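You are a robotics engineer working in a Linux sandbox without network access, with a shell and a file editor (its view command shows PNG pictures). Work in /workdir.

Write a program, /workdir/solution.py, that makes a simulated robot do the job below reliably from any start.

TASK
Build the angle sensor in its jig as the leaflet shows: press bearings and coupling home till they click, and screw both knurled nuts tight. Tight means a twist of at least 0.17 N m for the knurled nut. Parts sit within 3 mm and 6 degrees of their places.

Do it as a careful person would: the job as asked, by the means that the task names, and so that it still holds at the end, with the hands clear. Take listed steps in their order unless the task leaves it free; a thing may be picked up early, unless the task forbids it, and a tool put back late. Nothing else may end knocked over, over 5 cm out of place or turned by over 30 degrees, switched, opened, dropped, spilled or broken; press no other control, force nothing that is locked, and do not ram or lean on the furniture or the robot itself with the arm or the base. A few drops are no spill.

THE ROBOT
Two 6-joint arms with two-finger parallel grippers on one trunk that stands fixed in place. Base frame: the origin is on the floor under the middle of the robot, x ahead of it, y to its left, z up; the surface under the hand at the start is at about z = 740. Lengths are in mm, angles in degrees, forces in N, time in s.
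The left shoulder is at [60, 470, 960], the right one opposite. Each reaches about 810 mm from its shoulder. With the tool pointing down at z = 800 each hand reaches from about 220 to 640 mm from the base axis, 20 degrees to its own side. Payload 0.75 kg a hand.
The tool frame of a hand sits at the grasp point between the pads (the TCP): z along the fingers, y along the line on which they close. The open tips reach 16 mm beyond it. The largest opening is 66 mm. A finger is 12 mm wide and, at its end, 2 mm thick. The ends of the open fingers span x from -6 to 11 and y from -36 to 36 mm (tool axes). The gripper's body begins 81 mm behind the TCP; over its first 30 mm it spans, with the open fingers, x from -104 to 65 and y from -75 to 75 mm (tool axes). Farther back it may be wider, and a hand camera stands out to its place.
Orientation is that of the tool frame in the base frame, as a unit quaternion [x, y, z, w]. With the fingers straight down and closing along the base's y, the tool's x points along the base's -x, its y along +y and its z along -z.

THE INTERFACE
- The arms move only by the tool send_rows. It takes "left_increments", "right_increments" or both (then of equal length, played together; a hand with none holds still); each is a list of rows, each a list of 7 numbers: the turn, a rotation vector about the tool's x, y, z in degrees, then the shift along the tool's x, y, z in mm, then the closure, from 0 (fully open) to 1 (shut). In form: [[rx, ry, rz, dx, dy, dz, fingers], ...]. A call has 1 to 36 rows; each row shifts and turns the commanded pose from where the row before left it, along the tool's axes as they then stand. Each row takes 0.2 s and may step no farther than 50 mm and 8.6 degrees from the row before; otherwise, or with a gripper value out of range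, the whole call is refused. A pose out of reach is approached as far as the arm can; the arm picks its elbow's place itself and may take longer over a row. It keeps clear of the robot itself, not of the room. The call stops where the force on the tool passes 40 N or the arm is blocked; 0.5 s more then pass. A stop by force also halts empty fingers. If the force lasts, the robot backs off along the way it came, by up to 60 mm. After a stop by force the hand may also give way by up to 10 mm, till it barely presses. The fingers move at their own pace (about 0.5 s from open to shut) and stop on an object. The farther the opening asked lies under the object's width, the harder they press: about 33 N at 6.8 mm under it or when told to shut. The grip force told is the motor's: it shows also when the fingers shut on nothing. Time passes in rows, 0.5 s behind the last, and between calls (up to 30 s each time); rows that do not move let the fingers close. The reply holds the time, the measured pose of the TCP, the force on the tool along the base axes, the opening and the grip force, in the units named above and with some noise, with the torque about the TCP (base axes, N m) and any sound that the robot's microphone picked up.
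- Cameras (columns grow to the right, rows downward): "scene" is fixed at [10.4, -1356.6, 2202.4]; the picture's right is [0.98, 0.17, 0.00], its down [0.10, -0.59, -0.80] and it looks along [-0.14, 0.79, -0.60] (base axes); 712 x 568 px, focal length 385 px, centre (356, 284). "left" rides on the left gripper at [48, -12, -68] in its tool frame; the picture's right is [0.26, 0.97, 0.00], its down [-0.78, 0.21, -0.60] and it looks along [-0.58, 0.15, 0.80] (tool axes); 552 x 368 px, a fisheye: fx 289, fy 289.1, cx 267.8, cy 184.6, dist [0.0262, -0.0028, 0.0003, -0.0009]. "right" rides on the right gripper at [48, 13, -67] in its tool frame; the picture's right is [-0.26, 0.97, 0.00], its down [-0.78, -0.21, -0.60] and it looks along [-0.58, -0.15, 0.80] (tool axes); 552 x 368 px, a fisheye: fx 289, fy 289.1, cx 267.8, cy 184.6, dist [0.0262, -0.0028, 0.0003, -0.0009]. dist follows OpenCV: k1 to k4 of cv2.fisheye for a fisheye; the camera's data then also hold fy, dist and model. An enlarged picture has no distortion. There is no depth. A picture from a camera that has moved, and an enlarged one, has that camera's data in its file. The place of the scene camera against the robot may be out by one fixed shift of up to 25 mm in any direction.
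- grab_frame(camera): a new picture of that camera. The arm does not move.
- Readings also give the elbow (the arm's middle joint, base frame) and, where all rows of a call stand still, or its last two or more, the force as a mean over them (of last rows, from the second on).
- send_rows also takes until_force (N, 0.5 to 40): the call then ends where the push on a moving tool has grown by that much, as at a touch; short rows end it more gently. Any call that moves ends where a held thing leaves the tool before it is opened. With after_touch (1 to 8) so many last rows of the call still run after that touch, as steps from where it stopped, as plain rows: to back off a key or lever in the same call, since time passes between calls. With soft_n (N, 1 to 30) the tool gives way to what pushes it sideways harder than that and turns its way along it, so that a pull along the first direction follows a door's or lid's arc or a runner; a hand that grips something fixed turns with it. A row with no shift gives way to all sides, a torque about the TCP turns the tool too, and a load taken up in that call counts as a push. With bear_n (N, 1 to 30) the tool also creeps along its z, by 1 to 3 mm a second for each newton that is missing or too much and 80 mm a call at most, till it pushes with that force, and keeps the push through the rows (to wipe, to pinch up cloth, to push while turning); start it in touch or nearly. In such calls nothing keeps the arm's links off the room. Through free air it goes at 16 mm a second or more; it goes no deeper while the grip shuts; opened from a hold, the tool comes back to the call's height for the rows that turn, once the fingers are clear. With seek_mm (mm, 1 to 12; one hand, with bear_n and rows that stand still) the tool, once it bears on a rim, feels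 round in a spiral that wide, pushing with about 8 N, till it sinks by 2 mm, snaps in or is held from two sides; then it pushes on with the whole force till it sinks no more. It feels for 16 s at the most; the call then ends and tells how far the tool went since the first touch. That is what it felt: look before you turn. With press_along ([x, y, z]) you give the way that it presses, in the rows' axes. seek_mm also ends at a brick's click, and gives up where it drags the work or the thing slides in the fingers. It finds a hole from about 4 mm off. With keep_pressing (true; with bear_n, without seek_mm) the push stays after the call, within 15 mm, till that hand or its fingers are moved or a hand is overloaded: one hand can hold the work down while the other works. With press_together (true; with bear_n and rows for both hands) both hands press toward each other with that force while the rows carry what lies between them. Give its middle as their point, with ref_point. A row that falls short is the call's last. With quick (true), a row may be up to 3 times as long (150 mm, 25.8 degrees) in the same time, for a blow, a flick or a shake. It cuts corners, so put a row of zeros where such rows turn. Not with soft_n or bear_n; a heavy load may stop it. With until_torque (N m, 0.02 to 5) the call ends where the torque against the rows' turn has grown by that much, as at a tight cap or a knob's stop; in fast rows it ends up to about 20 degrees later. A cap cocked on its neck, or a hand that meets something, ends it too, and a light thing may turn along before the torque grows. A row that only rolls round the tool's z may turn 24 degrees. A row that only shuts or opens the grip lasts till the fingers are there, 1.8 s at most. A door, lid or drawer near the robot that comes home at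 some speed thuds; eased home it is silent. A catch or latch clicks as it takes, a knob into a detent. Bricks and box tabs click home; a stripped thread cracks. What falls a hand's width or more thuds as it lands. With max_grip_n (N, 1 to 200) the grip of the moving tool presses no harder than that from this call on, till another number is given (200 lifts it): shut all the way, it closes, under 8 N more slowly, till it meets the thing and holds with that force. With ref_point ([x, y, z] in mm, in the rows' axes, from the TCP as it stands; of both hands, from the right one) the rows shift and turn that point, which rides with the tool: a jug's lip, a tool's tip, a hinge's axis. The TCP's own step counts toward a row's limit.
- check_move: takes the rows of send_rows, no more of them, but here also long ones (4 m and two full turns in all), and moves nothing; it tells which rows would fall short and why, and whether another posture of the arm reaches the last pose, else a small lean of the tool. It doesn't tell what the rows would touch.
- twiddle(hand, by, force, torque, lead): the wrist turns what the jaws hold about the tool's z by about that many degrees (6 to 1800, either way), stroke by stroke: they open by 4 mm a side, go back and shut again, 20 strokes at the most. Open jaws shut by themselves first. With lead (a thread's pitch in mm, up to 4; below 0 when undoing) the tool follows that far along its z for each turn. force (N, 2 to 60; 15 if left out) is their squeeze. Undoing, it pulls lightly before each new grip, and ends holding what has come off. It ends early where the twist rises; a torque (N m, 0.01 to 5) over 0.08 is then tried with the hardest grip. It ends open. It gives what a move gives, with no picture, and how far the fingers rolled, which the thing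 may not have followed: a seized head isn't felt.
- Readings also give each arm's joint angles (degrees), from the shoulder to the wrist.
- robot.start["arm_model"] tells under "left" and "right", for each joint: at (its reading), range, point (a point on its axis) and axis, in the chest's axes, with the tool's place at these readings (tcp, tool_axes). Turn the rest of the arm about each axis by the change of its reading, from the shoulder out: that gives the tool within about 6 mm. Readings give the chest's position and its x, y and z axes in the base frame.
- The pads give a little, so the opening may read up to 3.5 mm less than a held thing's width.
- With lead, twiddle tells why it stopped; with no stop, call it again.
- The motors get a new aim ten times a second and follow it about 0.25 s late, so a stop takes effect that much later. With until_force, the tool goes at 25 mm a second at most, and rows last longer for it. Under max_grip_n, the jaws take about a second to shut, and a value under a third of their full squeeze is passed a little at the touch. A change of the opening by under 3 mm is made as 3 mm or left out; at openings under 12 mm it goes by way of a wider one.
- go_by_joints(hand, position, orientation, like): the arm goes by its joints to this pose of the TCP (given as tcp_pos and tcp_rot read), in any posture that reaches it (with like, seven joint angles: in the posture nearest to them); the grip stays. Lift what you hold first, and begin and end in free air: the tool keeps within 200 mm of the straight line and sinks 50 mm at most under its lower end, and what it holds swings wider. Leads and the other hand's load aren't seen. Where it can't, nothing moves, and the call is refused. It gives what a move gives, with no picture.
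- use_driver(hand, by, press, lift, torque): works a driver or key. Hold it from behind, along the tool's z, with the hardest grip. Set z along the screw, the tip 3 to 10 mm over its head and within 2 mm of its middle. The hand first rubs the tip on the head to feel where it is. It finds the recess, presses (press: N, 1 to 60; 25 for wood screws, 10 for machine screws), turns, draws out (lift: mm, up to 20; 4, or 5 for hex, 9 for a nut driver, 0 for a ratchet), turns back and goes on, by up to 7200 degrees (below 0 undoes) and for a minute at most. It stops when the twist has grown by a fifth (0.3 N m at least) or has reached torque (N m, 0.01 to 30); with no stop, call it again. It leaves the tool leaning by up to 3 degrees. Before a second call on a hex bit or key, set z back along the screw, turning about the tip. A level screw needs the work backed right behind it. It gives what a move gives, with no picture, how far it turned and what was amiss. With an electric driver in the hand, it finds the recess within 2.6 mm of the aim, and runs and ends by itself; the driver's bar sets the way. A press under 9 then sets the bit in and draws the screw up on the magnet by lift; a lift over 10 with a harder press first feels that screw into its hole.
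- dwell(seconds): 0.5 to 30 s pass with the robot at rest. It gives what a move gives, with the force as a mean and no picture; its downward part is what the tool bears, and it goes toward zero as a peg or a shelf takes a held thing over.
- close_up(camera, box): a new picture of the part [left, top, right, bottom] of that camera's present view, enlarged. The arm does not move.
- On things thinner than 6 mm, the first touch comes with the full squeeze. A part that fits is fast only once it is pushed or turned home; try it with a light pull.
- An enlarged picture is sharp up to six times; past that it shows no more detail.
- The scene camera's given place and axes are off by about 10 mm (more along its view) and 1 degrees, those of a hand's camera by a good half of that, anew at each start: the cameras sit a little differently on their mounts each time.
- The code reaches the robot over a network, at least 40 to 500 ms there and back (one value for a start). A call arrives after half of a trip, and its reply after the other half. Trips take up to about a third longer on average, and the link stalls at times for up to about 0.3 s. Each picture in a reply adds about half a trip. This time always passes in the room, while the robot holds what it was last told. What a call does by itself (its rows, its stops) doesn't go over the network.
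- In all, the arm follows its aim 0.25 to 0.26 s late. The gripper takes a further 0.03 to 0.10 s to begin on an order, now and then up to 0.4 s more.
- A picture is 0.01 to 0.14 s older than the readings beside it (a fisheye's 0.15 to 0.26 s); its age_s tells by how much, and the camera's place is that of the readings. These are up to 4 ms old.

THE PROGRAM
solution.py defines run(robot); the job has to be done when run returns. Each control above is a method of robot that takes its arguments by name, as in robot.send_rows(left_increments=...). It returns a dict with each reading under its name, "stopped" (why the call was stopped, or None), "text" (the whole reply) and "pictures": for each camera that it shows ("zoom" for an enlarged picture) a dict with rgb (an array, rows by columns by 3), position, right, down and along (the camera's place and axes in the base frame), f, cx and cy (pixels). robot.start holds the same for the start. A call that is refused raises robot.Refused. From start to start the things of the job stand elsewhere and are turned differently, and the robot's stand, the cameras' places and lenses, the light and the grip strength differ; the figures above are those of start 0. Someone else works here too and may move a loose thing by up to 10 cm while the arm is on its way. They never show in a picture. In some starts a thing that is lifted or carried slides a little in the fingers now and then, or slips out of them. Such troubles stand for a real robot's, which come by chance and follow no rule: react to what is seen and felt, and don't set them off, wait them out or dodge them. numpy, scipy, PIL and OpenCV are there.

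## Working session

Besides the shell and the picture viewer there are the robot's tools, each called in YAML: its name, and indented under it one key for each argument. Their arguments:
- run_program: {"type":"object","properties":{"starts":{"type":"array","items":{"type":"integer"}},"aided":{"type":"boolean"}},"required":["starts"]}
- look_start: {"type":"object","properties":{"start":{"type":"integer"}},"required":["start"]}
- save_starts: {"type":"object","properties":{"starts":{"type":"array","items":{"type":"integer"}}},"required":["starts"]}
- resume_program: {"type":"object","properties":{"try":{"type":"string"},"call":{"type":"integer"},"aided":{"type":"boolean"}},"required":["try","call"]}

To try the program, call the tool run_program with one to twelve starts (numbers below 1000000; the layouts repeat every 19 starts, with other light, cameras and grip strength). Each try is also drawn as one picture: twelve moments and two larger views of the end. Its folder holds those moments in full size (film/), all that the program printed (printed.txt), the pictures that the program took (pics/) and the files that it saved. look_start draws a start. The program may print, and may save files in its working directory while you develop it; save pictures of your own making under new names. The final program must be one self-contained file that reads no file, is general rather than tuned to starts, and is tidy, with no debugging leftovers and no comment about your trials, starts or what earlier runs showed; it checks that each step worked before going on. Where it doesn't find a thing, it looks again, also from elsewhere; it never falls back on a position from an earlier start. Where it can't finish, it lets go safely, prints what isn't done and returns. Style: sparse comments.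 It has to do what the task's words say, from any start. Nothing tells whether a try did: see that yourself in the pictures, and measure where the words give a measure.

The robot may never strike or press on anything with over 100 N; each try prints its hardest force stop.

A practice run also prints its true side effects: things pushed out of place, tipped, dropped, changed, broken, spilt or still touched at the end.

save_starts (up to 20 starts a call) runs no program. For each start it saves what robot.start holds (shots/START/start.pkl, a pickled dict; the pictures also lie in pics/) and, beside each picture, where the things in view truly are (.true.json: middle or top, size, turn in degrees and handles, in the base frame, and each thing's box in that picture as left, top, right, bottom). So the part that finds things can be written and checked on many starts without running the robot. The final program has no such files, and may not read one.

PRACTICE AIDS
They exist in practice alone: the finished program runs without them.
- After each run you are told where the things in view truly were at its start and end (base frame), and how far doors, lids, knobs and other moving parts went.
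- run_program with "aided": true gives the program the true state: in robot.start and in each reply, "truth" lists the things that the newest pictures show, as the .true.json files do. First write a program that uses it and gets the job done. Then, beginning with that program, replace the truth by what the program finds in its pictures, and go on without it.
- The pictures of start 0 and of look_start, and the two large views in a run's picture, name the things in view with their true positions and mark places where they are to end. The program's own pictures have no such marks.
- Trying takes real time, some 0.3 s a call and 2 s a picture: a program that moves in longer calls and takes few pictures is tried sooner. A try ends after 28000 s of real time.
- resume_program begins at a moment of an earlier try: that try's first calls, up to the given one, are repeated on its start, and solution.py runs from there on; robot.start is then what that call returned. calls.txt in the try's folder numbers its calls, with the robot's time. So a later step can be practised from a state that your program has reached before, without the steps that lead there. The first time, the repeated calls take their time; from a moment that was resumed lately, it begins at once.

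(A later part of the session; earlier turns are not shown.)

```bash
cd /workdir && cat arm.py hand.py plan.py
```

```text
class Trouble(Exception):
    """A step did not work and can be tried again."""


    """A part is no longer where it was mounted."""


class Toppled(Exception):
    """The rotor has been pushed out of its bearing."""


class Lost(Exception):
    """The job cannot go on."""


def tool_pose(p, heading, tilt):
    """The tool leaning by tilt from straight down, its fingers pointing toward heading."""
    return pose(p, rot([0, 0, np.radians(heading)]) @ np.diag([-1.0, 1, -1]) @ rot([0, -np.radians(tilt), 0]))


def between(A, B, step=30.0, turn=6.0):
    """Evenly spaced poses on the straight way from A (left out) to B."""
    shift, spin = B[:3, 3] - A[:3, 3], rotvec(B[:3, :3] @ A[:3, :3].T)
    n = max(1, int(np.ceil(max(np.linalg.norm(shift) / step, np.degrees(np.linalg.norm(spin)) / turn))))
    return [pose(A[:3, 3] + shift * t, rot(spin * t) @ A[:3, :3]) for t in np.arange(1, n + 1) / n]


class Chain:
    """Kinematics of one arm in the base frame."""
    USED = [0, 1, 3, 4, 5, 6]
    STIFFNESS = np.array([155, 300, 300, 40, 155, 40]) * 1000.0

    def __init__(self, start, side):
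        model = start['arm_model'][side]
        chest = pose(start['chest position'], Rot.from_matrix(np.array(start['chest axes']).T).as_matrix())
        self.rest, self.range = np.radians(model['at'])[self.USED], np.radians(model['range'])[self.USED]
        self.points = apply(chest, model['point'])[self.USED]
        axes = (np.array(model['axis']) @ chest[:3, :3].T)[self.USED]
        self.axes = axes / np.linalg.norm(axes, axis=1)[:, None]
        self.tip = chest @ pose(model['tcp'], Rot.from_matrix(np.array(model['tool_axes']).T).as_matrix())

    def links(self, q):
        """Tool pose, Jacobian and joint places."""
        T, P, A = np.eye(4), np.zeros((6, 3)), np.zeros((6, 3))
        for i, (p, a, d) in enumerate(zip(self.points, self.axes, q - self.rest)):
            P[i], A[i], R = apply(T, p), T[:3, :3] @ a, rot(a * d)
            T = T @ pose(p - R @ p, R)
        T = T @ self.tip
        return T, np.vstack([np.cross(A, T[:3, 3] - P).T, A.T]), P

    def fk(self, q):
        return self.links(q)[0]

    def ik(self, T, q):
        q, scale = np.array(q, float), np.array([1, 1, 1, 200, 200, 200])
        for _ in range(40):
            F, J, _ = self.links(q)
            miss = scale * np.r_[T[:3, 3] - F[:3, 3], rotvec(T[:3, :3] @ F[:3, :3].T)]
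            if np.abs(miss).max() < 1e-3:
                break
            J = J * scale[:, None]
            step = np.linalg.solve(J.T @ J + np.eye(6), J.T @ miss)
            q += step * min(1, 0.4 / np.abs(step).max())
        return q

    def play(self, q):
        """How far each joint's aim has to lie off the joint before it moves down or up."""
        T, _, P = self.links(q)
        elbow, wrist, tip = (np.hypot(*(p - P[1])[:2]) / 1000 for p in (P[2], P[4], T[:3, 3]))
        upper, fore, hand = elbow + wrist + tip / 2, wrist + tip / 2 - 1.5 * elbow, tip - wrist
        low = [-0.17, -0.723 - 2.027 * upper, -0.213 - 1.091 * fore, -0.205, -0.224 - 1.432 * hand, -0.018]
        high = [0.148, 0.212 - 0.582 * upper, 0.842 - 1.706 * fore, 0.053, 0.13 - 1.432 * hand, 0.225]
        return np.radians(low), np.radians(high)


class Arm:
    """One soft arm: keeps track of its aim and leads its joints through their friction."""

    def __init__(self, robot, side):
        self.robot, self.side, self.chain = robot, side, Chain(robot.start, side)
        self.closure, self.aim, self.bias, self.clicked = 0.0, None, np.zeros(6), False
        self.read(robot.start)

    def read(self, reply):
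        self.reply, side = reply, self.side
        self.tcp = pose(reply[side + '_tcp_pos'], Rot.from_quat(reply[side + '_tcp_rot']).as_matrix())
        self.q = self.chain.ik(self.tcp, np.radians(reply[side + '_joint angles'])[Chain.USED])
        self.gap = reply[side + '_grip_width']
        self.force = np.array(reply.get(side + '_mean force', reply[side + '_contact_force']))
        self.torque = np.array(reply[side + '_torque'])
        self.clicked |= 'snap' in reply['text']

    def jump(self, T):
        """Goes to a pose through free air, which also makes the aim known."""
        self.read(self.robot.go_by_joints(hand=self.side, position=T[:3, 3].tolist(),
                                          orientation=Rot.from_matrix(T[:3, :3]).as_quat().tolist()))
        self.aim, self.bias = self.chain.ik(T, self.q), np.zeros(6)

    def send(self, aims, closures=None):
        rows, T = [], self.chain.fk(self.aim)
        for aim, closure in zip(aims, closures or [self.closure] * len(aims)):
            for U in between(T, self.chain.fk(aim), 48, 8.4):
                D, T = inv(T) @ U, U
                rows.append(np.r_[np.degrees(rotvec(D[:3, :3])), D[:3, 3], closure].round(6).tolist())
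            self.aim, self.closure = aim, closure
        for i in range(0, len(rows), 36):
            self.play_rows(rows[i:i + 36])

    def play_rows(self, rows):
        self.read(self.robot.send_rows(**{self.side + '_increments': rows}))
        if self.reply['stopped'] or 'out of reach' in self.reply['text']:
            self.aim = None
            raise Trouble(self.reply['stopped'] or 'the arm fell short')

    def regain(self):
        """After a stop: rises straight into free air and makes the aim known again."""
        self.read(self.robot.dwell(seconds=1))
        still, rise = ([0, 0, 0, *(self.tcp[2, :3] * z).tolist(), self.closure] for z in (0, 7))
        self.read(self.robot.send_rows(**{self.side + '_increments': [still] * 4 + [rise] * 9}))
        self.jump(pose((0, 0, 25) + 0.03 * (self.chain.points[1] - self.tcp[:3, 3])) @ self.tcp)

    def follow(self, path, learn=0.5, closures=None):
        """Moves through these joint angles."""
        aims, lean = [], np.zeros(6)
        for last, q in zip([self.q] + path, path):
            low, high = self.chain.play(q)
            lean = np.clip(lean + (q - last) / np.radians(0.04), -1, 1)
            lead = self.bias + (high + low) / 2 + lean * (high - low) / 2
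            aims += [q + lead] if aims else [last + lead, q + lead]
        self.send(aims + aims[-1:], closures and closures[:1] + closures + closures[-1:])
        self.bias += learn * (path[-1] - self.q).clip(-0.01, 0.01)

    def bearing_down(self, q, force, point):
        """The aim under which a point of the tool pushes straight down.

        Only the shoulder leads. The other joints just bear their load, so that they don't jerk when it gives."""
        T, J, _ = self.chain.links(q)
        push = np.array([0, 0, -force])
        bend = J.T @ np.r_[push, np.cross(T[:3, :3] @ point, push)] / Chain.STIFFNESS
        low, high = self.chain.play(q)
        lean = np.clip(bend / 0.004, -1, 1) * [0, 1, -1, -1, -1, -1]
        return q + self.bias + (high + low) / 2 + lean * (high - low) / 2 + bend

    def relax(self):
        """The aim under which no joint pulls either way."""
        return self.q + self.bias + np.mean(self.chain.play(self.q), 0)
def hull_points(corners, spacing):
    """Points spread over the surface of a convex body."""
    corners, points = np.array(corners, float), []
    for a, b, c in corners[ConvexHull(corners).simplices]:
        n = int(max(np.linalg.norm(b - a), np.linalg.norm(c - a)) / spacing * 2) + 1
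        points += [a + ((b - a) * i + (c - a) * j) / n for i in range(n + 1) for j in range(n + 1 - i)]
    points = np.r_[corners, points]
    return points[np.unique(np.rint(points / spacing), axis=0, return_index=True)[1]]


FINGER_POINTS = np.r_[
    hull_points([(x, y, z) for z, xs, ys in ((16, (-1.4, 8.5), (0, 2)), (-14, (-12, 17), (3, 15)))
                 for x in xs for y in ys], 2.2),
    hull_points([(x, y, z) for z, xs, ys in ((-14, (-12, 17), (3, 15)), (-48, (-28, 30), (6, 25)),
                                             (-73, (-20, 20), (6, 30))) for x in xs for y in ys], 5)]
BODY_POINTS = np.r_[hull_points(lattice((-20, 18), (-75, 75), (-73, -100)), 9),
                    hull_points(lattice((18, 64), (-26, 26), (-56, -100)), 6),
                    hull_points(lattice((-104, -55), (-25, 25), (-90, -135)), 12)]


def hand_points(gap):
    finger = FINGER_POINTS + [0, gap / 2, 0]
    return np.r_[finger, finger * [1, -1, 1], BODY_POINTS]


def clearance(points, things):
    return min([99] + [shape.distance(apply(inv(T), points)) for shape, T in things])


class Hand(Arm):
    """An arm with its camera. It learns how its readings err from the fixtures that it sees."""
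    DOUBT = [1.5, 0.7, 0.7, 3.5, 1.5, 3] + [0.7, 0.7, 0.7, 0.25, 0.25, 0.2]
    DRIFT = np.array([0.35, 0.35, 0.35, 0.15, 0.15, 0.15])
    PLACE = np.array([30, 30, 3, 0.4, 0.4, 10])
    NUDGES = np.r_[lattice([-3, 3], [0], [0], [0], [0], [0]), lattice([0], [0], [-3, 3], [0], [0], [0]),
                   lattice([0], [0], [0], [0], [-10, -5, 0, 5, 10], [0])]
    SLIDES = lattice(np.arange(-12, 12.1, 1.5), [0], np.arange(-12, 15.1, 1.5), [0], np.arange(-28, 29, 4), [0])

    def __init__(self, robot, side, tray):
        super().__init__(robot, side)
        self.tray, self.sign = tray, 1 if side == 'left' else -1
        self.slots, self.places = {tray: slice(18, 24), 'plate': slice(24, 30)}, {}
        self.x, self.cov = np.zeros(30), np.diag(np.r_[self.DOUBT, self.DRIFT, self.PLACE, self.PLACE] ** 2)
        self.mount = inv(self.tcp) @ View(robot.start['pictures'][side]).read
        self.in_camera, self.last_look, self.load = inv(self.mount), self.tcp, None
        self.first_views, self.shunned = [], []

    def tool_at(self, q, x=None):
        x = self.x if x is None else x
        return self.chain.fk(q + np.radians(x[:6])) @ twist(x[6:12] + x[12:18])

    @property
    def tool(self):
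        return self.tool_at(self.q)

    def joints_for(self, T, seed=None):
        offset = np.radians(self.x[:6])
        seed = self.q if seed is None else seed
        return self.chain.ik(T @ inv(twist(self.x[6:12] + self.x[12:18])), seed + offset) - offset

    def posture(self, T):
        """Joint angles for a pose, elbow up and wrist bent down, and how comfortable they are (under 0: not)."""
        shoulder, wrist = self.chain.points[1], apply(T, (0, 0, -200))
        way = wrist - shoulder
        reach = np.linalg.norm(way)
        if reach > 600:
            return None, (585 - reach) / 2
        q = np.array([-self.sign * np.arctan2(way[1], way[0]), 0.4, 1.5, 0, 1, 0])
        for _ in range(6):
            _, J, P = self.chain.links(q)
            q[:3] += np.linalg.solve(np.cross(J[3:, :3].T, P[4] - P[:3]).T, wrist - P[4]).clip(-0.6, 0.6)
        F, J, P = self.chain.links(q)
        fore, across = (P[4] - P[3]) / np.linalg.norm(P[4] - P[3]), J[3:, 4]
        bend = np.cross(fore, T[:3, 2])
        q[3] = np.arctan2(np.cross(across, bend) @ J[3:, 3], across @ bend)
        q[4] = np.arccos(fore @ T[:3, 2])
        F, J, _ = self.chain.links(q)
        q[5] = rotvec(T[:3, :3] @ F[:3, :3].T) @ J[3:, 5]
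        q = self.joints_for(T, q)
        room = np.degrees(np.minimum(q - self.chain.range[:, 0], self.chain.range[:, 1] - q)).min() - 6
        return q, min((585 - reach) / 2, np.degrees(q[4]) - 18, room, 125 - abs(np.degrees(q[3])), wrist[0] - 190)

    def line(self, T, step=25.0, turn=6.0, start=None):
        path = [self.q if start is None else start]
        for U in between(self.tool_at(path[0]), T, step, turn):
            path.append(self.joints_for(U, path[-1]))
        return path[1:]

    def move(self, T, step=25.0, learn=0.5):
        self.follow(self.line(T, step), learn)

    def travel(self, T, height):
        """Rises to a height, swings over by the joints, and comes down to T."""
        here, over = self.tool, T.copy()
        here[2, 3], over[2, 3] = max(here[2, 3], height), max(T[2, 3], height)
        path = self.line(here)
        start, end = path[-1], self.joints_for(over, self.posture(T)[0])
        n = int(max(np.abs(end - start).max() / 0.1, np.linalg.norm((over - here)[:3, 3]) / 35)) + 1
        for t in np.arange(1, n + 1) / n:
            q = start + t * (end - start)
            U = self.tool_at(q)
            U[2, 3] = max(U[2, 3], height)
            path.append(self.joints_for(U, q))
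        self.follow(path + self.line(T, 20, start=end))

    def settle(self, T, across, along, point):
        """Nudges a point of the tool to where T puts it, asking less the longer that takes."""
        for slack in 1, 1, 1, 1, 1.2, 1.4, 1.6, 1.9, 2.2, 2.5:
            miss = apply(self.tool, point) - apply(T, point)
            if np.hypot(*miss[:2]) < across * slack and abs(miss[2]) < along * slack:
                return
            self.move(T)

    def closure_for(self, gap):
        return float(np.clip((65.9 - gap) / 66.7, 0, 1))

    def grip(self, gap):
        self.send([self.relax()] * 4, [self.closure_for(gap)] * 4)

    def snap(self):
        self.read(self.robot.dwell(seconds=0.5))
        return View(self.robot.grab_frame(camera=self.side)['pictures'][self.side], self.q)

    def blockers(self, load=True):
        own = fingers(self.gap) + ([self.load] if load and self.load else [])
        return [(shape, self.in_camera @ T) for shape, T in own]

    def find_mount(self, view):
        """Finds where the camera truly sits, from the picture of the open fingers."""
        things, T = fingers(self.gap), inv(self.mount)
        shifts = lattice(np.arange(-14, 14.1, 0.8), np.arange(-14, 14.1, 0.8), np.arange(-21, 22, 3))
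        guesses = search(view, things, T, np.tile(np.eye(3), (len(shifts), 1, 1)), shifts, count=150)
        fits = [fit(view, things, G, [8, 8, 8, 0.7, 0.7, 0.7], self.mount[:3, 3], reach=10, prior=T) for G in guesses]
        best = max(fits, key=lambda f: f.share)
        self.in_camera = best.T
        return best.share

    def world_in(self, view):
        return self.in_camera @ inv(self.tool_at(view.q))

    def place(self, name, x=None):
        return self.places[name] @ twist((self.x if x is None else x)[self.slots[name]])

    def scan(self, view, name, things, middle, span):
        """Searches a picture for a fixture that stands anywhere near middle."""
        T = self.world_in(view) @ pose(middle)
        grid = lattice(*(np.arange(-half, half + 1, 7) for half in span), np.arange(-180, 180, 5))
        turns = T[:3, :3] @ Rot.from_euler('z', grid[:, 2:], degrees=True).as_matrix() @ T[:3, :3].T
        shifts = apply(T, grid * [1, 1, 0]) - turns @ T[:3, 3]
        fits = [fit(view, things, G, [10, 10, 10, 3, 3, 5], blockers=self.blockers(), reach=10)
                for G in search(view.halved(), things, T, turns, shifts, keep=8, count=200)]
        T, share, _, _ = max(fits, key=lambda f: f.share)
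        if share < 0.45:
            return False
        W, slot = inv(self.world_in(view)) @ T, self.slots[name]
        yaw = heading_of(W[:, 0])
        if name == 'plate' and abs(yaw) > 90:
            T, yaw = T @ yawed((0, 0, 0), 180), yaw + 180
        self.places[name] = yawed((W[0, 3], W[1, 3], middle[2]), yaw)
        self.x[slot], self.cov[slot], self.cov[:, slot] = 0, 0, 0
        self.cov[slot, slot] = np.diag(self.PLACE ** 2)
        return self.sight(view, name, things, T) > 0

    def sight(self, view, name, things, guess=None, hiding=()):
        """Corrects the arm's model and a fixture's place from a picture. Gives the share of edges found, or 0."""
        q, here = view.q, self.chain.fk(view.q)
        keep = np.ones(30)
        keep[12:18] = np.exp(-np.linalg.norm(untwist(inv(self.last_look) @ here) * [1, 1, 1, 3, 3, 3]) / 100 - 0.02)
        self.x, self.cov, self.last_look = self.x * keep, self.cov * np.outer(keep, keep), here
        self.cov[12:18, 12:18] += np.diag(self.DRIFT ** 2 * (1 - keep[12:18] ** 2))

        def expect(x):
            return self.in_camera @ inv(self.tool_at(q, x)) @ self.place(name, x)

        prior = expect(self.x)
        J = np.array([untwist(inv(prior) @ expect(self.x + step)) * 100 for step in np.eye(30) / 100]).T
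        S = J @ self.cov @ J.T
        blockers = self.blockers() + [(shape, prior @ B) for shape, B in hiding]
        guesses = [prior if guess is None else guess]
        if guess is None and np.trace(S[:3, :3]) > 4:
            guesses += swing(view, things, prior, blockers, 40, 3)
        fits = [fit(view, things, G, S, blockers=blockers, reach=6, prior=prior) for G in guesses]
        T, share, _, left = max(fits, key=lambda f: f.share)
        change = untwist(inv(prior) @ T)
        odd = change @ np.linalg.solve(S, change)
        print('  sight %s share %.2f odd %.1f' % (name, share, odd), change, np.sqrt(np.diag(left)))  # DEV
        self.robot.note(things=things, T=T, blockers=blockers)  # DEV
        if share < 0.4 or odd > 60:
            return 0
        gain = self.cov @ J.T @ np.linalg.inv(S)
        self.x = self.x + gain @ change
        self.cov = self.cov - gain @ (S - left) @ gain.T
        return share

    def loosen(self, name, shift, turn):
        """Allows for a fixture having been nudged."""
        slot = self.slots[name]
        self.cov[slot, slot] += np.diag(np.array([shift, shift, 0, 0, 0, turn]) ** 2.0)

    def see(self, view, shape, T, spread, others=(), reach=8):
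        """Refines a thing's pose in the room."""
        W, things = self.world_in(view), [(shape, np.eye(4))]
        blockers = self.blockers() + [(s, W @ B) for s, B in others]
        axes = np.kron(np.eye(2), T[:3, :3])
        match = fit(view, things, W @ T, axes.T @ np.diag(np.square(spread)) @ axes, blockers=blockers, reach=reach)
        self.robot.note(things=things, T=match.T, blockers=blockers)  # DEV
        return match._replace(T=inv(W) @ match.T)

    def see_load(self, view):
        """Refines how the load sits in the fingers. A slide has to be borne out clearly by the picture."""
        (shape, held), blockers = self.load, self.blockers(False)
        things, T, centre = [(shape, np.eye(4))], self.in_camera @ held, apply(inv(held), CORNER)

        def moves(slides):
            return self.in_camera @ np.array([twist(x, CORNER) for x in slides]) @ inv(self.in_camera)

        still = fit(view, things, T, [1, 1, 1, 2, 2, 2], centre, blockers, 6)
        guesses = list(moves(self.NUDGES) @ T)
        if still.share < 0.55:
            slid = moves(self.SLIDES)
            guesses += search(view, things, T, slid[:, :3, :3], slid[:, :3, 3], blockers, 5, 150)
        best = max((fit(view, things, G, [1.5, 1.5, 1.5, 4, 4, 3], centre, blockers) for G in guesses),
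                   key=lambda f: f.proof)
        if best.proof < still.proof + 4:
            best = still
        self.robot.note(things=things, T=best.T, blockers=blockers)  # DEV
        print('  load share %.2f' % best.share, untwist(inv(T) @ best.T), 'proof %.1f %.1f' % (still.proof, best.proof))  # DEV
        if best.share > 0.3:
            self.load = shape, inv(self.in_camera) @ best.T
CORNER = np.array([8.5, 0, 16])
SAFE_Z = 885.0
HEADINGS = np.arange(-180, 180, 5)


def up(height):
    return pose((0, 0, height))


def spin(angle):
    return yawed((0, 0, 0), angle)


def tipped(angle):
    return pose(R=rot([0, np.radians(angle), 0]))


def grasp_pose(heading, tilt, low, back=1.0):
    """The tool's pose round an upright part, with the fingers' lowest corner low above the part's foot."""
    T = tool_pose((0, 0, 0), 0, tilt)
    T[:3, 3] = (-back, 0, low) - T[:3, :3] @ CORNER
    return spin(heading) @ T


def loose_grasp(tilt, height):
    """The tool's pose, leaning any way against a part's axis, with the pads on that axis at this height."""
    T = tool_pose((0, 0, 0), 0, tilt)
    T[:3, 3] = (0, 0, height) - T[:3, :3] @ (3.5, 0, 13)
    return T


def merit(hand, T, points, things, rise):
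    """How well a pose suits the arm and how much room it leaves round the hand; under 0 it is cramped."""
    comfort = hand.posture(T)[1]
    if comfort > -4:
        comfort = min(comfort, hand.posture(up(rise) @ T)[1] + 4)
    if comfort <= -4:
        return comfort
    room = clearance(apply(T, points), things)
    least = min(room, comfort / 2, 5)
    if any(np.linalg.norm(untwist(inv(U) @ T) / [3, 3, 3, 1, 1, 1]) < 30 for U in hand.shunned):
        return min(least, 0)
    return least if least < 0 else least + 0.3 * min(room, 8) + 0.1 * min(comfort, 25)


def merits(hand, place, grasp, gap, things, rise=45, headings=HEADINGS):
    """The merits of a grasp that is turned round the axis of a part at place."""
    points = hand_points(gap)
    return np.array([merit(hand, place @ spin(h) @ grasp, points, things, rise) for h in headings])
```

```bash
cd /workdir && cat vis.py
```

```text
import copy
from collections import namedtuple

import cv2
import numpy as np
from scipy.spatial import ConvexHull
from scipy.spatial.transform import Rotation as Rot

Match = namedtuple('Match', 'T share proof doubt')


def rot(v):
    return cv2.Rodrigues(np.asarray(v, float))[0]


def rotvec(R):
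    return Rot.from_matrix(R).as_rotvec()


def pose(p=(0, 0, 0), R=None):
    T = np.eye(4)
    T[:3, 3] = p
    if R is not None:
        T[:3, :3] = R
    return T


def inv(T):
    return pose(-T[:3, :3].T @ T[:3, 3], T[:3, :3].T)


def apply(T, P):
    return np.asarray(P, float) @ T[:3, :3].T + T[:3, 3]


def yawed(p, yaw):
    return pose(p, rot([0, 0, np.radians(yaw)]))


def heading_of(way):
    return np.degrees(np.arctan2(way[1], way[0]))


def twist(x, centre=(0, 0, 0)):
    """Shift x[:3] (mm) and turn x[3:] (degrees) about a centre."""
    R = rot(np.radians(x[3:]))
    return pose(centre - R @ centre + x[:3], R)


def untwist(T, centre=(0, 0, 0)):
    return np.r_[apply(T, centre) - centre, np.degrees(rotvec(T[:3, :3]))]


class View:
    """One picture of a hand's fisheye camera, and the joint angles at which it was taken."""

    def __init__(self, pic, q=None):
        self.img = cv2.GaussianBlur(pic['rgb'].astype(np.float32), (0, 0), 0.7)
        self.h, self.w = self.img.shape[:2]
        self.f, self.c, self.dist = pic['f'], np.array([pic['cx'], pic['cy']]) - 0.5, pic['dist']
        axes = np.array([pic['right'], pic['down'], pic['along']], float).T
        self.read = pose(pic['position'], Rot.from_matrix(axes).as_matrix())
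        self.q, self.maps = q, None

    def halved(self):
        small = copy.copy(self)
        small.img = cv2.resize(self.img, (self.w // 2, self.h // 2), interpolation=cv2.INTER_AREA)
        small.h, small.w = small.img.shape[:2]
        small.f, small.c, small.maps = self.f / 2, (self.c - 0.5) / 2, None
        return small

    def project(self, P):
        r = np.maximum(np.hypot(P[..., 0], P[..., 1]), 1e-9)
        a = np.minimum(np.arctan2(r, P[..., 2]), 1.5)
        k, b = self.dist, a * a
        bent = a * (1 + b * (k[0] + b * (k[1] + b * (k[2] + b * k[3]))))
        return self.c + (self.f * bent / r)[..., None] * P[..., :2]

    def inside(self, uv, margin=2):
        return ((uv >= margin) & (uv <= np.array([self.w, self.h]) - 1 - margin)).all(-1)

    def sample(self, uv):
        uv = np.asarray(uv, np.float32)
        flat = uv.reshape(len(uv), -1, 2)
        out = cv2.remap(self.img, flat, None, cv2.INTER_LINEAR, borderMode=cv2.BORDER_REPLICATE)
        return out.reshape(uv.shape[:-1] + (3,))


class Shape:
    """A rigid thing made of upright turned bodies and boxes, with the edges that a camera sees on it."""

    def __init__(self):
        self.points, self.tangents, self.steps = [], [], []
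        self.flanks, self.cones, self.hulls = [], [], []

    def circle(self, r, z, at=(0, 0)):
        n = 24 if r < 7 else 48
        a = np.arange(n) * 2 * np.pi / n
        c, s = np.cos(a), np.sin(a)
        self.points.append(np.c_[at[0] + r * c, at[1] + r * s, np.full(n, z)])
        self.tangents.append(np.c_[-s, c, 0 * a])
        self.steps.append(np.full(n, 2 * np.pi * r / n))
        return self

    def line(self, a, b, n=None):
        a, b = np.array(a, float), np.array(b, float)
        size = np.linalg.norm(b - a)
        n = n or max(3, int(size / 3))
        self.points.append(a + (np.arange(n)[:, None] + 0.5) / n * (b - a))
        self.tangents.append(np.tile((b - a) / size, (n, 1)))
        self.steps.append(np.full(n, size / n))
        return self

    def turned(self, profile, at=(0, 0), rims=None):
        for (r0, z0), (r1, z1) in zip(profile, profile[1:]):
            if z1 > z0:
                self.cones.append((*at, r0, z0, r1, z1))
                if z1 - z0 > 2.5 and abs(r1 - r0) < 0.2 * (z1 - z0):
                    self.flanks.append((*at, r0, z0, r1, z1))
        for i, (r, z) in enumerate(profile):
            if rims is None or i in rims:
                self.circle(r, z, at)
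        return self

    def box(self, low, high, edges=True):
        (x0, y0, z0), (x1, y1, z1) = low, high
        self.hulls.append(np.c_[np.r_[np.eye(3), -np.eye(3)], np.r_[-np.array(high), low]])
        corners = [(x0, y0), (x1, y0), (x1, y1), (x0, y1)]
        for a, b in zip(corners, corners[1:] + corners[:1]) if edges else ():
            self.line((*a, z1), (*b, z1)).line((*a, z0), (*b, z0))
        return self

    def solid(self, corners):
        self.hulls.append(np.unique(ConvexHull(corners).equations.round(6), axis=0))
        return self

    def edges(self, eye):
        """Points, tangents and spacings of all edges, with the outlines seen from eye."""
        P, D, S = list(self.points), list(self.tangents), list(self.steps)
        for x, y, r0, z0, r1, z1 in self.flanks:
            n = max(3, int((z1 - z0) / 1.5 + 0.3))
            t = (np.arange(n)[:, None] + 0.5) / n
            far = max(np.hypot(eye[0] - x, eye[1] - y), r0 + 1e-3)
            for side in (-1, 1):
                a = np.arctan2(eye[1] - y, eye[0] - x) + side * np.arccos(r0 / far)
                low, high = (np.array([x + r * np.cos(a), y + r * np.sin(a), z]) for r, z in ((r0, z0), (r1, z1)))
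                P.append(low + t * (high - low))
                D.append(np.tile((high - low) / np.linalg.norm(high - low), (n, 1)))
                S.append(np.full(n, (z1 - z0) / n))
        return np.concatenate(P), np.concatenate(D), np.concatenate(S)

    def distance(self, P):
        """Rough distance of points that come from above; whatever lies lower than all of them is left out."""
        floor, gaps = P[:, 2].min() + 0.5, [99.0]
        for H in self.hulls:
            H = H[H[:, 2] > -0.5]
            if -H[H[:, 2].argmax(), 3] > floor:
                gaps.append((P @ H[:, :3].T + H[:, 3]).max(1).min())
        for x, y, r0, _, r1, top in self.cones:
            if top > floor:
                gaps.append(np.maximum(np.hypot(P[:, 0] - x, P[:, 1] - y) - max(r0, r1), P[:, 2] - top).min())
        return min(gaps)

    def hides(self, eye, P, slack=-0.15):
        """Whether the shape, grown by slack, lies between eye and each point."""
        d = P - eye
        hit = np.zeros(len(P), bool)
        for H in self.hulls:
            k = d @ H[:, :3].T
            t = -(H[:, :3] @ eye + H[:, 3] - slack) / np.where(np.abs(k) < 1e-9, 1e-9, k)
            hit |= np.where(k < 0, t, 0).max(1).clip(0) < np.where(k >= 0, t, 1).min(1).clip(None, 1)
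        if self.cones:
            x, y, r0, z0, r1, z1 = np.array(self.cones).T[:, :, None]
            dz = np.where(np.abs(d[:, 2]) < 1e-6, 1e-6, d[:, 2])
            ta, tb = (z0 - slack - eye[2]) / dz, (z1 + slack - eye[2]) / dz
            t0, t1 = np.minimum(ta, tb).clip(0), np.maximum(ta, tb).clip(None, 1)
            ex, ey, slope = eye[0] - x, eye[1] - y, (r1 - r0) / (z1 - z0)
            re, rd = r0 + slack + slope * (eye[2] - z0), slope * dz
            a = d[:, 0] ** 2 + d[:, 1] ** 2 - rd ** 2
            b = ex * d[:, 0] + ey * d[:, 1] - re * rd
            c = ex ** 2 + ey ** 2 - re ** 2
            mid = np.clip(-b / np.maximum(a, 1e-9), t0, np.maximum(t0, t1))
            gap = np.min([a * t * t + 2 * b * t + c for t in (t0, t1, mid)], 0)
            hit |= ((t0 < t1) & (gap < 0)).any(0)
        return hit


def hidden(eye, P, things, slack):
    out = np.zeros(len(P), bool)
    for shape, T in things:
        B = inv(T)
        out |= shape.hides(apply(B, eye), apply(B, P), slack)
    return out


def seen_edges(view, things, blockers, spacing=3.0):
    """Visible edge points of things, in the camera's frame, with picture normals and weights."""
    eye, found = np.zeros(3), []
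    for shape, T in things:
        P, D, S = shape.edges(inv(T)[:3, 3])
        found.append((apply(T, P), D @ T[:3, :3].T, S))
    P, D, S = map(np.concatenate, zip(*found))
    uv = view.project(P)
    index = np.flatnonzero(view.inside(uv, 4) & (P[:, 2] > 5))
    index = index[~hidden(eye, P[index], things, -0.15)]
    index = index[~hidden(eye, P[index], blockers, 0.8)]
    P, uv = P[index], uv[index]
    along = (view.project(P + 0.01 * D[index]) - uv) * 100
    size = np.maximum(np.linalg.norm(along, axis=1), 1e-9)
    normal = np.c_[along[:, 1], -along[:, 0]] / size[:, None]
    length = size * S[index]
    weight = np.minimum(1, length / spacing)
    if len(things) == 1:
        # Edges that fall together in the picture count only once.
        off = uv - uv[:, None]
        across = (off * normal[:, None]).sum(-1) ** 2
        near = np.exp(-across / 8 - ((off ** 2).sum(-1) - across) / 50) * (normal @ normal.T) ** 4
        weight = weight / np.maximum(1, near @ length / 12.5)
    return P, uv, normal, weight


def edge_profiles(view, uv, normal, reach):
    """Contrast across each edge point at whole-pixel offsets from -reach to reach."""
    across = np.arange(-reach - 1, reach + 2)[None, :, None, None] * normal[:, None, None]
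    along = np.array([-1.5, 0, 1.5])[None, None, :, None] * (normal[:, ::-1] * [-1, 1])[:, None, None]
    patch = view.sample(uv[:, None, None] + across + along)
    line = patch.mean(2)
    step = np.linalg.norm(line[:, 2:] - line[:, :-2], axis=-1)
    skew = np.linalg.norm(patch[:, 1:-1, 2] - patch[:, 1:-1, 0], axis=-1) / 1.5
    return step, skew, line[:, 1:-1].mean(-1)


def edge_peaks(view, uv, normal, reach, count=4):
    """Offsets and strengths (0 to 1) of the clearest edges across each point."""
    g, skew, light = edge_profiles(view, uv, normal, reach + 1)
    a, b, c = g[:, :-2], g[:, 1:-1], g[:, 2:]
    clear = np.maximum(b - 1.5 * skew[:, 1:-1], 0) / (8 + 0.15 * light[:, 1:-1])
    strength = np.where((b > a) & (b >= c), clear ** 2 / (1 + clear ** 2), 0)
    offset = np.arange(-reach, reach + 1) + 0.5 * (a - c) / np.minimum(a - 2 * b + c, -1e-6)
    best = np.argsort(-strength, 1)[:, :count]
    return np.take_along_axis(offset, best, 1).clip(-99, 99), np.take_along_axis(strength, best, 1)


def soft_match(shift, offset, strength, sigma):
    """Residual and weight of each edge point, shared among the edges near it."""
    r = offset - shift[:, None]
    w = strength * np.exp(-0.5 * (r / sigma) ** 2)
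    total = w.sum(1)
    return (w * r).sum(1) / np.maximum(total, 1e-9), total / (total + 0.15)


def fit(view, things, T, spread, centre=(0, 0, 0), blockers=(), reach=8, prior=None):
    """Refines T, the pose of things in the camera's frame, on the picture's edges.

    spread is the doubt of the prior pose in mm and degrees along the things' axes, about centre.
    Gives the pose, the share of edges that were found, the weight of that proof, and the doubt that is left."""
    prior = T if prior is None else prior
    spread = np.asarray(spread, float)
    W = np.diag(spread ** -2.0) if spread.ndim == 1 else np.linalg.inv(spread)
    centre = np.asarray(centre, float)
    found, total, H = 0, 0, W
    for span in [reach] + [r for r in (10, 5) if r < reach] + [3]:
        P, uv, normal, weight = seen_edges(view, [(s, T @ B) for s, B in things], blockers)
        if not len(P):
            break
        local = apply(inv(T), P)
        J = np.stack([((view.project(apply(T @ twist(x, centre), local)) - uv) * normal).sum(1) * 100
                      for x in np.eye(6) / 100], 1)
        offset, strength = edge_peaks(view, uv, normal, span)
        x, x0 = np.zeros(6), untwist(inv(T) @ prior, centre)
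        for sigma in np.geomspace(span / 2, max(0.7, span / 5), 8):
            r, w = soft_match(J @ x, offset, strength, sigma)
            gain = w * weight / (6 * sigma ** 2)
            H = J.T @ (J * gain[:, None]) + W
            x += np.linalg.solve(H, J.T @ (gain * r) + W @ (x0 - x))
        T = T @ twist(x, centre)
        found, total = (w * weight).sum(), weight.sum()
    return Match(T, found / (total + 10), found - total / 4, np.linalg.inv(H))


def edge_maps(view):
    """How much each pixel looks like an edge, for eight directions."""
    gx, gy = (cv2.Sobel(view.img, -1, *d, scale=0.25) for d in ((1, 0), (0, 1)))
    floor = 8 + 0.15 * view.img.mean(2)
    maps = []
    for a in np.arange(8) * np.pi / 8:
        c, s = np.cos(a), np.sin(a)
        clear = np.linalg.norm(gx * c + gy * s, axis=2) - 1.5 * np.linalg.norm(gy * c - gx * s, axis=2)
        clear = (clear.clip(0) / floor).astype(np.float32) ** 2
        m = cv2.GaussianBlur(cv2.dilate(clear / (1 + clear), np.ones((3, 3))), (0, 0), 1.2)
        maps.append(np.pad(m - cv2.blur(m, (25, 25)), 1))
    return np.array(maps)


def outline(view, things, T, blockers, count):
    """A fair sample of the visible edge points, and the direction of each in the picture."""
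    P, _, normal, weight = seen_edges(view, [(s, T @ B) for s, B in things], blockers)
    if len(P) < 10:
        return None, None
    pick = np.searchsorted(np.cumsum(weight), (np.arange(count) + 0.5) / count * weight.sum())
    return P[pick], np.round(np.arctan2(normal[pick, 1], normal[pick, 0]) / np.pi * 8).astype(int) % 8


def likeness(view, P, way):
    """How well each set of points lies on edges of the picture."""
    if view.maps is None:
        view.maps = edge_maps(view)
    at = np.rint(view.project(P)).astype(int) + 1
    return view.maps[way, at[..., 1].clip(0, view.h + 1), at[..., 0].clip(0, view.w + 1)].mean(1)


def search(view, things, T, turns, shifts, blockers=(), keep=3, count=300):
    """The likeliest of the poses that these turns and shifts, in the camera's frame, make of T."""
    P, way = outline(view, things, T, blockers, count)
    if P is None:
        return [T]
    score = [likeness(view, P @ turns[i:i + 1000].transpose(0, 2, 1) + shifts[i:i + 1000, None], way)
             for i in range(0, len(turns), 1000)]
    best, seen = [], []
    for i in np.argsort(-np.concatenate(score))[:300]:
        at = view.project(P @ turns[i].T + shifts[i])
        if all(np.linalg.norm(at - other, axis=1).mean() > 6 for other in seen):
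            seen.append(at)
            best.append(pose(shifts[i], turns[i]) @ T)
        if len(best) == keep:
            break
    return best


def lattice(*axes):
    return np.stack(np.meshgrid(*axes, indexing='ij'), -1).reshape(-1, len(axes))


def swing(view, things, T, blockers=(), reach=40, keep=3):
    """The likeliest poses that a turn of the camera by up to reach pixels would give."""
    grid = np.arange(-reach, reach + 1, 2.0) / view.f
    turns = Rot.from_rotvec(lattice(grid, grid, [0])).as_matrix()
    return search(view, things, T, turns, np.zeros((len(turns), 3)), blockers, keep)
```

```bash
cd /workdir && cat dev.py x.py e.py es.py e_7.py off.py ed.py
```

```text
import sys, pickle, time, traceback
np.set_printoptions(precision=2, suppress=True, linewidth=190)
class Logged:
    def __init__(s, robot):
        s.r = robot; s.start = robot.start; s.Refused = robot.Refused; s.log = [('start', {}, s.slim(robot.start), {})]; s.base = 0
    def slim(s, r):
        r = dict(r)
        if 'pictures' in r: r['pictures'] = {k: {a: b for a, b in p.items() if a != 'rgb'} for k, p in r['pictures'].items()}
        return r
    def note(s, things=None, T=None, blockers=(), **kw):
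        d = s.log[-1][3]; d.update(kw)
        if things is not None:
            names = {id(v): k for k, v in {**SHAPES, **FINGERS}.items()}
            d.setdefault('draw', []).append(([(names.get(id(a)), T @ B) for a, B in things], [(names.get(id(a)), B) for a, B in blockers]))
    def __getattr__(s, name):
        f = getattr(s.r, name)
        def call(**kw):
            t = time.time(); r = f(**kw); s.log.append((name, kw, s.slim(r), {'real': time.time() - t})); return r
        return call
def logged(main):
    def run(robot):
        out = sys.stdout; sys.stdout = open('out.txt', 'w', buffering=1); R = Logged(robot); t = time.time()
        try: main(R)
        except BaseException: traceback.print_exc(file=sys.stdout); print('EXC', traceback.format_exc()[-600:], file=out)
        finally:
            pickle.dump(R.log, open('log.pkl', 'wb')); sys.stdout = out; print('calls', len(R.log) - 1, 'real %.0f' % (time.time() - t), 'cpu %.0f' % time.process_time())
    return run
def _named(robot):
    d = {'robot': robot, **{'s:' + k: v for k, v in SHAPES.items()}, **{'f:%d' % k: v for k, v in FINGERS.items()}}
    d.update({'c:' + k: v for k, v in globals().items() if isinstance(v, type) and getattr(v, '__module__', None) == Shape.__module__})
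    return d
def keep(robot, obj, name):
    ids = {id(v): k for k, v in _named(robot).items()}
    class P(pickle.Pickler):
        def persistent_id(s, o): return ids.get(id(o))
    n = robot.base + len(robot.log) - 1
    with open('ck_%s.pkl' % name, 'wb') as f: P(f).dump((n, obj))
    print('CHECKPOINT', name, 'call', n)
def restore(robot, run, name):
    d = _named(robot)
    class U(pickle.Unpickler):
        def persistent_load(s, k): return d[k]
    robot.base, obj = U(open('/workdir/runs/%s/ck_%s.pkl' % (run, name), 'rb')).load()
    return obj
def show(h, what, T=None):
    print(' ', what, 't', h.reply['clock'], 'miss', untwist(h.tool @ inv(T), apply(T, CORNER)) if T is not None else '', 'F', h.force, 'gap', h.gap, h.reply[h.side + '_gripper_force'], h.reply['stopped'] or '', [l for l in h.reply['text'].split('\n') if 'hear' in l])
def tell(j, h):
    robot = j.robot; r = robot.dwell(seconds=0.5); h.read(r)
    odd = [p for p in j.parts if p.state in ('held', 'missing') or p.state == 'loose' and p.doubt == FALLEN]
    print('TROUBLE', [(p.kind, p.state) for p in odd], h.reply['clock'], h.tool[:3, 3], h.gap, [(t['name'], t['centre'], t['tilt'], t['yaw']) for t in r.get('truth', []) if any(p.kind in t['name'] for p in odd)])
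    keep(robot, j, 't%d' % (robot.base + len(robot.log) - 1))
def go(robot, j, first=0, last=99):
    for i, (name, action, *args) in list(enumerate(j.steps()))[first:last]:
        action(*args); keep(robot, j, 's%d' % (i + 1))
    j.park(j.busy); print('ALL DONE', j.busy.reply['clock'])
def truth(h, name):
    c=[x for x in h.reply.get('truth',[]) if name in x['name']]
    return c and ((np.array(c[0]['centre'])-(540,0,773)).tolist(), c[0]['tilt'])
@logged
def run(robot):
    j = Job(robot)
    j.begin()
    print([p.colour for p in j.parts]); keep(robot, j, 's0')
    go(robot, j)
RATE = 0.3
_transport = Job.transport
def transport(self, hand, part, goal):
    first = not getattr(part, 'tried', False); part.tried = True
    if first and part.kind in ('collar', 'pillar') and not getattr(self, 'knocked', False) and RNG.random() < 0.25:
        self.knocked = True; a = RNG.uniform(0, 360); way = apply(spin(a), (1, 0, 0)); P = hand.place('plate')[:3, 3]
        if part.kind == 'pillar': way = np.array([np.cos(a / 360 * 1.2 + 0.2), np.sin(a / 360 * 1.2 + 0.2), 0])
        elif way[0] < 0: way = -way
        G = goal.copy(); G[:3, 3] = P - 22 * way + (0, 0, 92); _transport(self, hand, part, G)
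        print('SABOTAGE knock', part.kind, way)
        for d, z in ((-22, 63), (0, 63), (16, 62), (0, 66), (-10, 95)):
            G[:3, 3] = P + d * way + (0, 0, z); hand.move(G @ inv(hand.load[1]), 5, learn=0)
        return _transport(self, hand, part, goal)
    if not first or RNG.random() > RATE * (2 if part.kind in ('rotor', 'nut', 'coupling', 'pillar', 'collar', 'bridge') else 0.9):
        return _transport(self, hand, part, goal)
    def follow(path, learn=0.5, closures=None):
        k = int(RNG.integers(2, max(3, len(path) * 0.8))); path = path[:k + 3]
        print('SABOTAGE', part.kind, k, hand.tool_at(path[min(k, len(path) - 1)])[:3, 3])
        Hand.follow(hand, path, 0, [hand.closure] * k + [hand.closure_for(part.width + 12)] * (len(path) - k))
    hand.follow = follow
    try: _transport(self, hand, part, goal)
    finally: del hand.follow
    hand.grip(-9)
    raise Trouble('sabotage')
Job.transport = transport
Job.screw = lambda self, hand, nut, seat: None
@logged
def run(robot):
    global RNG
    RNG = np.random.default_rng(int(abs(robot.start['left_tcp_pos'][0] * 1000 + robot.start['right_tcp_pos'][1] * 77)))
    j = Job(robot)
    j.begin()
    print([p.colour for p in j.parts]); keep(robot, j, 's0')
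    for i, (name, action, *args) in enumerate(j.steps()):
        try: action(*args); keep(robot, j, 's%d' % (i + 1))
        except Lost as e:
            print('LOST', name, e); tell(j, j.busy)
            if 'coil' not in name and name != 'nut': break
            j.persist(j.busy, j.unload)
            for p in j.parts:
                if p.state == 'missing' or p.state == 'loose' and p.doubt == FALLEN: p.state, p.kind = 'mounted', 'gone'
    else: print('ALL DONE')
    j.persist(j.busy, j.withdraw)
@logged
def run(robot):
    j = restore(robot, '046_start62', 't670')
    h = j.right; h.read(robot.start)
    j.fit_nut(STUDS[1]); go(robot, j, 15)
import sys,pickle,glob,os
src=''.join(open(f).read() for f in 'vis.py parts.py arm.py hand.py plan.py dev.py x.py task.py'.split())
exec(src)
import dbg
class R:
    base=0; log=[0]
    def note(s,**k): pass
def loadj(run,name): return restore(R(),run,name)
def loadlog(run): return pickle.load(open(glob.glob('runs/%s*'%run)[0]+'/log.pkl','rb'))
def pics(run):
    d=glob.glob('runs/%s'%run)[0]; L=loadlog(run); out={}
    files=sorted((f for f in glob.glob(d+'/pics/*.png') if '/000_' not in f),key=lambda f:int(f.split('/')[-1].split('_')[0]))
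    for i,(n,kw,r,c) in enumerate(L):
        if 'left_tcp_pos' in r: last=r
        if n in('grab_frame','close_up'): out[i]=(files[len(out)],kw['camera'],last,r,c)
    return out
def viewof(entry,j):
    f,side,last,r,c=entry; h=getattr(j,side); h.read(last)
    p=dict(r['pictures'][side if side in r['pictures'] else 'zoom']); p['rgb']=cv2.imread(f)[...,::-1].copy(); v=View(p); v.q=h.q
    return h,v
def sub(f, old, new):
    s=open(f).read(); assert s.count(old)==1,(f,old,s.count(old)); open(f,'w').write(s.replace(old,new))
def block(f, a, b, new):
    s=open(f).read(); i=s.index(a); k=s.index(b,i) if b else len(s); open(f,'w').write(s[:i]+new+s[k:])
```

```bash
cd /workdir && grep -n 'Once more\|SABOTAGE\|LOST\|== MOUNT\|found\|TROUBLE\|ALL DONE' runs/048_start7/out.txt | cut -c1-260 | head -120; cat pv.py mont.py
```

```text
17:== MOUNT bearing None 68.8 29
47:== MOUNT coil red 141.5 70
72:== MOUNT coil yellow 186.8 95
98:== MOUNT coil blue 245.6 128
111:Once more, since stopped in row 14 (left hand): the held thing left the tool; the commanded pose is now the measured one
112:TROUBLE [('coil', 'missing')] 290.9 [542.68 180.75 930.89] 6.0 [('red coil', [559.0, -31.0, 773.0], 0, -138.0), ('yellow coil', [577.0, 0.0, 773.0], 0, -144.0), ('blue coil', [532.0, 218.0, 759.0], 90, -77.0), ('red coil', [623.0, 248.0, 759.0], 0, -69.0),
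118:found coil 0 False 153
123:found coil 0.5729911767784834 (array([522.45, 218.09, 757.55]), array([0.97, 0.23, 0.  ])) 156
148:== MOUNT coil blue 384.4 191
160:SABOTAGE coil 6 [604.93 230.12 885.13]
161:Once more, since sabotage
162:TROUBLE [('coil', 'missing')] 412.6 [597.51 164.54 885.01] 0.0 [('red coil', [559.0, -31.0, 773.0], 0, -138.0), ('yellow coil', [577.0, 0.0, 773.0], 0, -144.0), ('blue coil', [522.0, -30.0, 773.0], 0, 54.0), ('red coil', [623.0, 248.0, 759.0], 0, -69.0), (
166:found coil 0 False 209
169:found coil 0 False 212
172:found coil 0 False 215
175:found coil 0 False 218
180:found coil 0 False 221
183:found coil 0 False 224
188:found coil 0 False 227
193:found coil 0 False 230
196:found coil 0 False 233
199:found coil 0 False 236
202:found coil 0 False 239
205:found coil 0 False 242
210:found coil 0 False 245
213:found coil 0 False 248
216:found coil 0 False 251
219:found coil 0 False 254
222:found coil 0 False 257
227:found coil 0 False 260
232:found coil 0 False 263
235:found coil 0 False 266
238:found coil 0 False 269
243:found coil 0 False 272
246:found coil 0 False 275
249:found coil 0 False 278
252:found coil 0 False 281
255:found coil 0 False 284
256:LOST blue coil the coil cannot be found
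257:TROUBLE [('coil', 'missing')] 721.8 [588.53 121.74 895.51] 65.9 [('red coil', [559.0, -31.0, 773.0], 0, -138.0), ('yellow coil', [577.0, 0.0, 773.0], 0, -144.0), ('blue coil', [522.0, -30.0, 773.0], 0, 54.0), ('red coil', [623.0, 248.0, 759.0], 0, -69.0), 
259:== MOUNT coil yellow 721.8 285
284:== MOUNT coil red 780.4 317
310:== MOUNT rotor None 832.1 345
320:SABOTAGE rotor 8 [ 495.72 -143.51  916.02]
321:Once more, since sabotage
322:TROUBLE [('rotor', 'missing')] 866.0 [ 500.13 -121.46  916.98] 0.0 [('sensor rotor', [481.0, -163.0, 781.0], 0, -56.0), ('rotor parts holder', [501.0, -274.0, 748.0], 0, -73.0)]
330:found rotor 0.5509902587801505 (array([ 485.08, -152.44,  746.24]), array([-0., -0.,  1.])) 364
351:== MOUNT collar None 955.5 394
381:== MOUNT pillar None 1018.5 428
392:SABOTAGE pillar 10 [ 574.83 -233.85  894.8 ]
393:Once more, since sabotage
394:TROUBLE [('pillar', 'missing')] 1049.5 [ 583.79 -193.33  894.26] 0.0 [('white pillar', [515.0, -301.0, 767.0], 0, -73.0), ('white pillar', [549.0, -320.0, 753.0], 90, -42.0)]
402:found pillar 0.6074352241431523 (array([ 541.38, -327.51,  754.88]), array([0.66, 0.75, 0.  ])) 445
433:== MOUNT pillar None 1137.2 484
437:Once more, since the pillar is not where it was
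438:TROUBLE [('pillar', 'missing')] 1147.7 [ 519.1  -294.51  836.92] 30.7 [('white pillar', [515.0, -301.0, 767.0], 0, -73.0), ('white pillar', [540.0, 63.0, 781.0], 0, -153.0)]
446:found pillar 0.43392416452196597 (array([ 523.22, -294.02,  746.77]), array([-0.01, -0.01,  1.  ])) 491
451:found pillar 0.46213791496562023 (array([ 522.01, -294.75,  745.54]), array([0.03, 0.01, 1.  ])) 494
455:Once more, since the pillar is not where it was
456:TROUBLE [('pillar', 'missing')] 1185.5 [ 520.38 -291.92  836.04] 30.7 [('white pillar', [515.0, -301.0, 767.0], 0, -73.0), ('white pillar', [540.0, 63.0, 781.0], 0, -153.0)]
464:found pillar 0.3655579538876569 (array([466.14, -93.  , 756.48]), array([ 1.  , -0.04,  0.04])) 501
468:found pillar 0.3138028813784526 (array([580.34, -81.27, 768.77]), array([ 0.15,  0.99, -0.04])) 504
476:found pillar 0.29796336921047556 (array([ 628.4 , -307.66,  753.83]), array([-0.33,  0.94,  0.01])) 507
483:found pillar 0.28367727575901885 (array([460.6 , -90.75, 755.59]), array([ 1.  , -0.02,  0.05])) 510
490:found pillar 0.4324623076940219 (array([ 515.44, -296.33,  754.29]), array([0.97, 0.18, 0.14])) 513
496:found pillar 0.37221525202170225 (array([467.59, -93.03, 756.66]), array([ 1.  , -0.03,  0.04])) 516
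504:found pillar 0.35349805754356733 (array([ 636.98, -349.76,  752.23]), array([-0.47,  0.87,  0.13])) 519
511:found pillar 0.3662648224068744 (array([ 642.34, -350.71,  754.09]), array([-0.32,  0.95, -0.  ])) 522
519:found pillar 0.35234855049487146 (array([ 641.89, -347.28,  754.36]), array([-0.32,  0.95,  0.01])) 525
530:found pillar 0.3171833226350886 (array([ 627.66, -307.8 ,  753.53]), array([-0.32,  0.95,  0.02])) 528
541:found pillar 0.370859474459028 (array([ 600.98, -222.66,  754.  ]), array([-0.32,  0.95,  0.02])) 531
550:found pillar 0.3571170065866092 (array([469.1 , -90.54, 755.45]), array([ 1.  ,  0.02, -0.01])) 534
555:found pillar 0.2751875431067345 (array([467.11, -88.26, 754.69]), array([ 1.  , -0.02,  0.06])) 537
562:found pillar 0.3589381014513291 (array([575.19, -82.94, 769.89]), array([ 0.1 ,  0.99, -0.11])) 540
572:found pillar 0.35170947053434876 (array([469.07, -89.3 , 755.56]), array([ 1.  ,  0.02, -0.02])) 543
579:found pillar 0.3529381214014279 (array([ 514.11, -296.05,  754.44]), array([0.99, 0.12, 0.03])) 546
586:found pillar 0.3793224758419578 (array([467.67, -93.01, 756.74]), array([ 1.  , -0.03,  0.04])) 549
592:found pillar 0.34088502754361144 (array([ 439.92, -414.41,  754.67]), array([-0.32,  0.95,  0.01])) 552
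598:found pillar 0.41586925652255574 (array([ 631.57, -354.29,  754.16]), array([-0.33,  0.94,  0.01])) 555
603:found pillar 0.30465583037237326 (array([ 434.78, -411.6 ,  754.67]), array([ 0.95,  0.31, -0.01])) 558
610:found pillar 0.4678279993849119 (array([ 629.97, -354.46,  754.03]), array([-0.33,  0.94,  0.01])) 561
616:found pillar 0.36015670192348104 (array([ 641.98, -352.05,  754.06]), array([-0.36,  0.93,  0.1 ])) 564
624:found pillar 0.349301764583097 (array([ 641.15, -350.28,  754.07]), array([-0.32,  0.95, -0.  ])) 567
625:LOST pillar the pillar cannot be found
626:TROUBLE [('pillar', 'missing')] 1435.7 [ 572.13 -382.81  896.47] 65.7 [('white pillar', [515.0, -301.0, 767.0], 0, -73.0), ('white pillar', [540.0, 63.0, 781.0], 0, -153.0)]
exec(open('off.py').read())
ims=[]
for a in sys.argv[1:]:
    run,call=a.split(':'); im=cv2.imread(pics(run)[int(call)][0]); im=(255*(im/255.)**.8).astype(np.uint8); cv2.putText(im,a[4:],(4,14),0,.5,(0,255,255)); ims.append(im)
while len(ims)%3 and len(ims)>3: ims.append(0*ims[0])
cv2.imwrite('pics/a.png',np.vstack([np.hstack(ims[i:i+3]) for i in range(0,len(ims),3)]))
import sys,glob
from PIL import Image,ImageDraw
def mont(fs,out,cols=3,w=552,h=None):
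    ims=[Image.open(f).convert('RGB') if isinstance(f,str) else Image.fromarray(f) for f in fs]
    ims=[i.resize((w,int(i.height*w/i.width)),Image.LANCZOS) if i.width!=w else i for i in ims]
    if h: ims=[i.resize((int(i.width*h/i.height),h),Image.LANCZOS) if i.height>h else i for i in ims]
    rows=[ims[i:i+cols] for i in range(0,len(ims),cols)]
    W=Image.new('RGB',(w*cols,sum(max(i.height for i in r) for r in rows))); y=0;k=0
    for r in rows:
        for j,i in enumerate(r):
            W.paste(i,(j*w,y))
            ImageDraw.Draw(W).text((j*w+3,y+3),fs[k].split('/')[-1] if isinstance(fs[k],str) else str(k),fill=(255,0,255)); k+=1
        y+=max(i.height for i in r)
    W.save(out)
if __name__=='__main__':
    mont(sys.argv[3:],'pics/a.png',int(sys.argv[1]),int(sys.argv[2]))
```

```bash
cd /workdir && ls runs/048_start7 | head -50; cat runs/048_start7/printed.txt | head -20; ls runs | tail -30
```

```text
calls.txt
ck_s0.pkl
ck_s1.pkl
ck_s10.pkl
ck_s2.pkl
ck_s3.pkl
ck_s4.pkl
ck_s6.pkl
ck_s7.pkl
ck_s8.pkl
ck_s9.pkl
ck_t150.pkl
ck_t206.pkl
ck_t285.pkl
ck_t361.pkl
ck_t442.pkl
ck_t488.pkl
ck_t498.pkl
ck_t568.pkl
film
film.png
log.pkl
out.txt
pics
printed.txt
solution.py
calls 570 real 2513 cpu 531
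045_start49
045_start50
045_start51
045_start52
045_start53
046_start45
046_start54
046_start55
046_start56
046_start57
046_start58
046_start59
046_start60
046_start61
046_start62
046_start63
046_start64
047_start62
048_start0
048_start1
048_start10
048_start11
048_start2
048_start3
048_start4
048_start5
048_start6
048_start7
048_start8
048_start9
```

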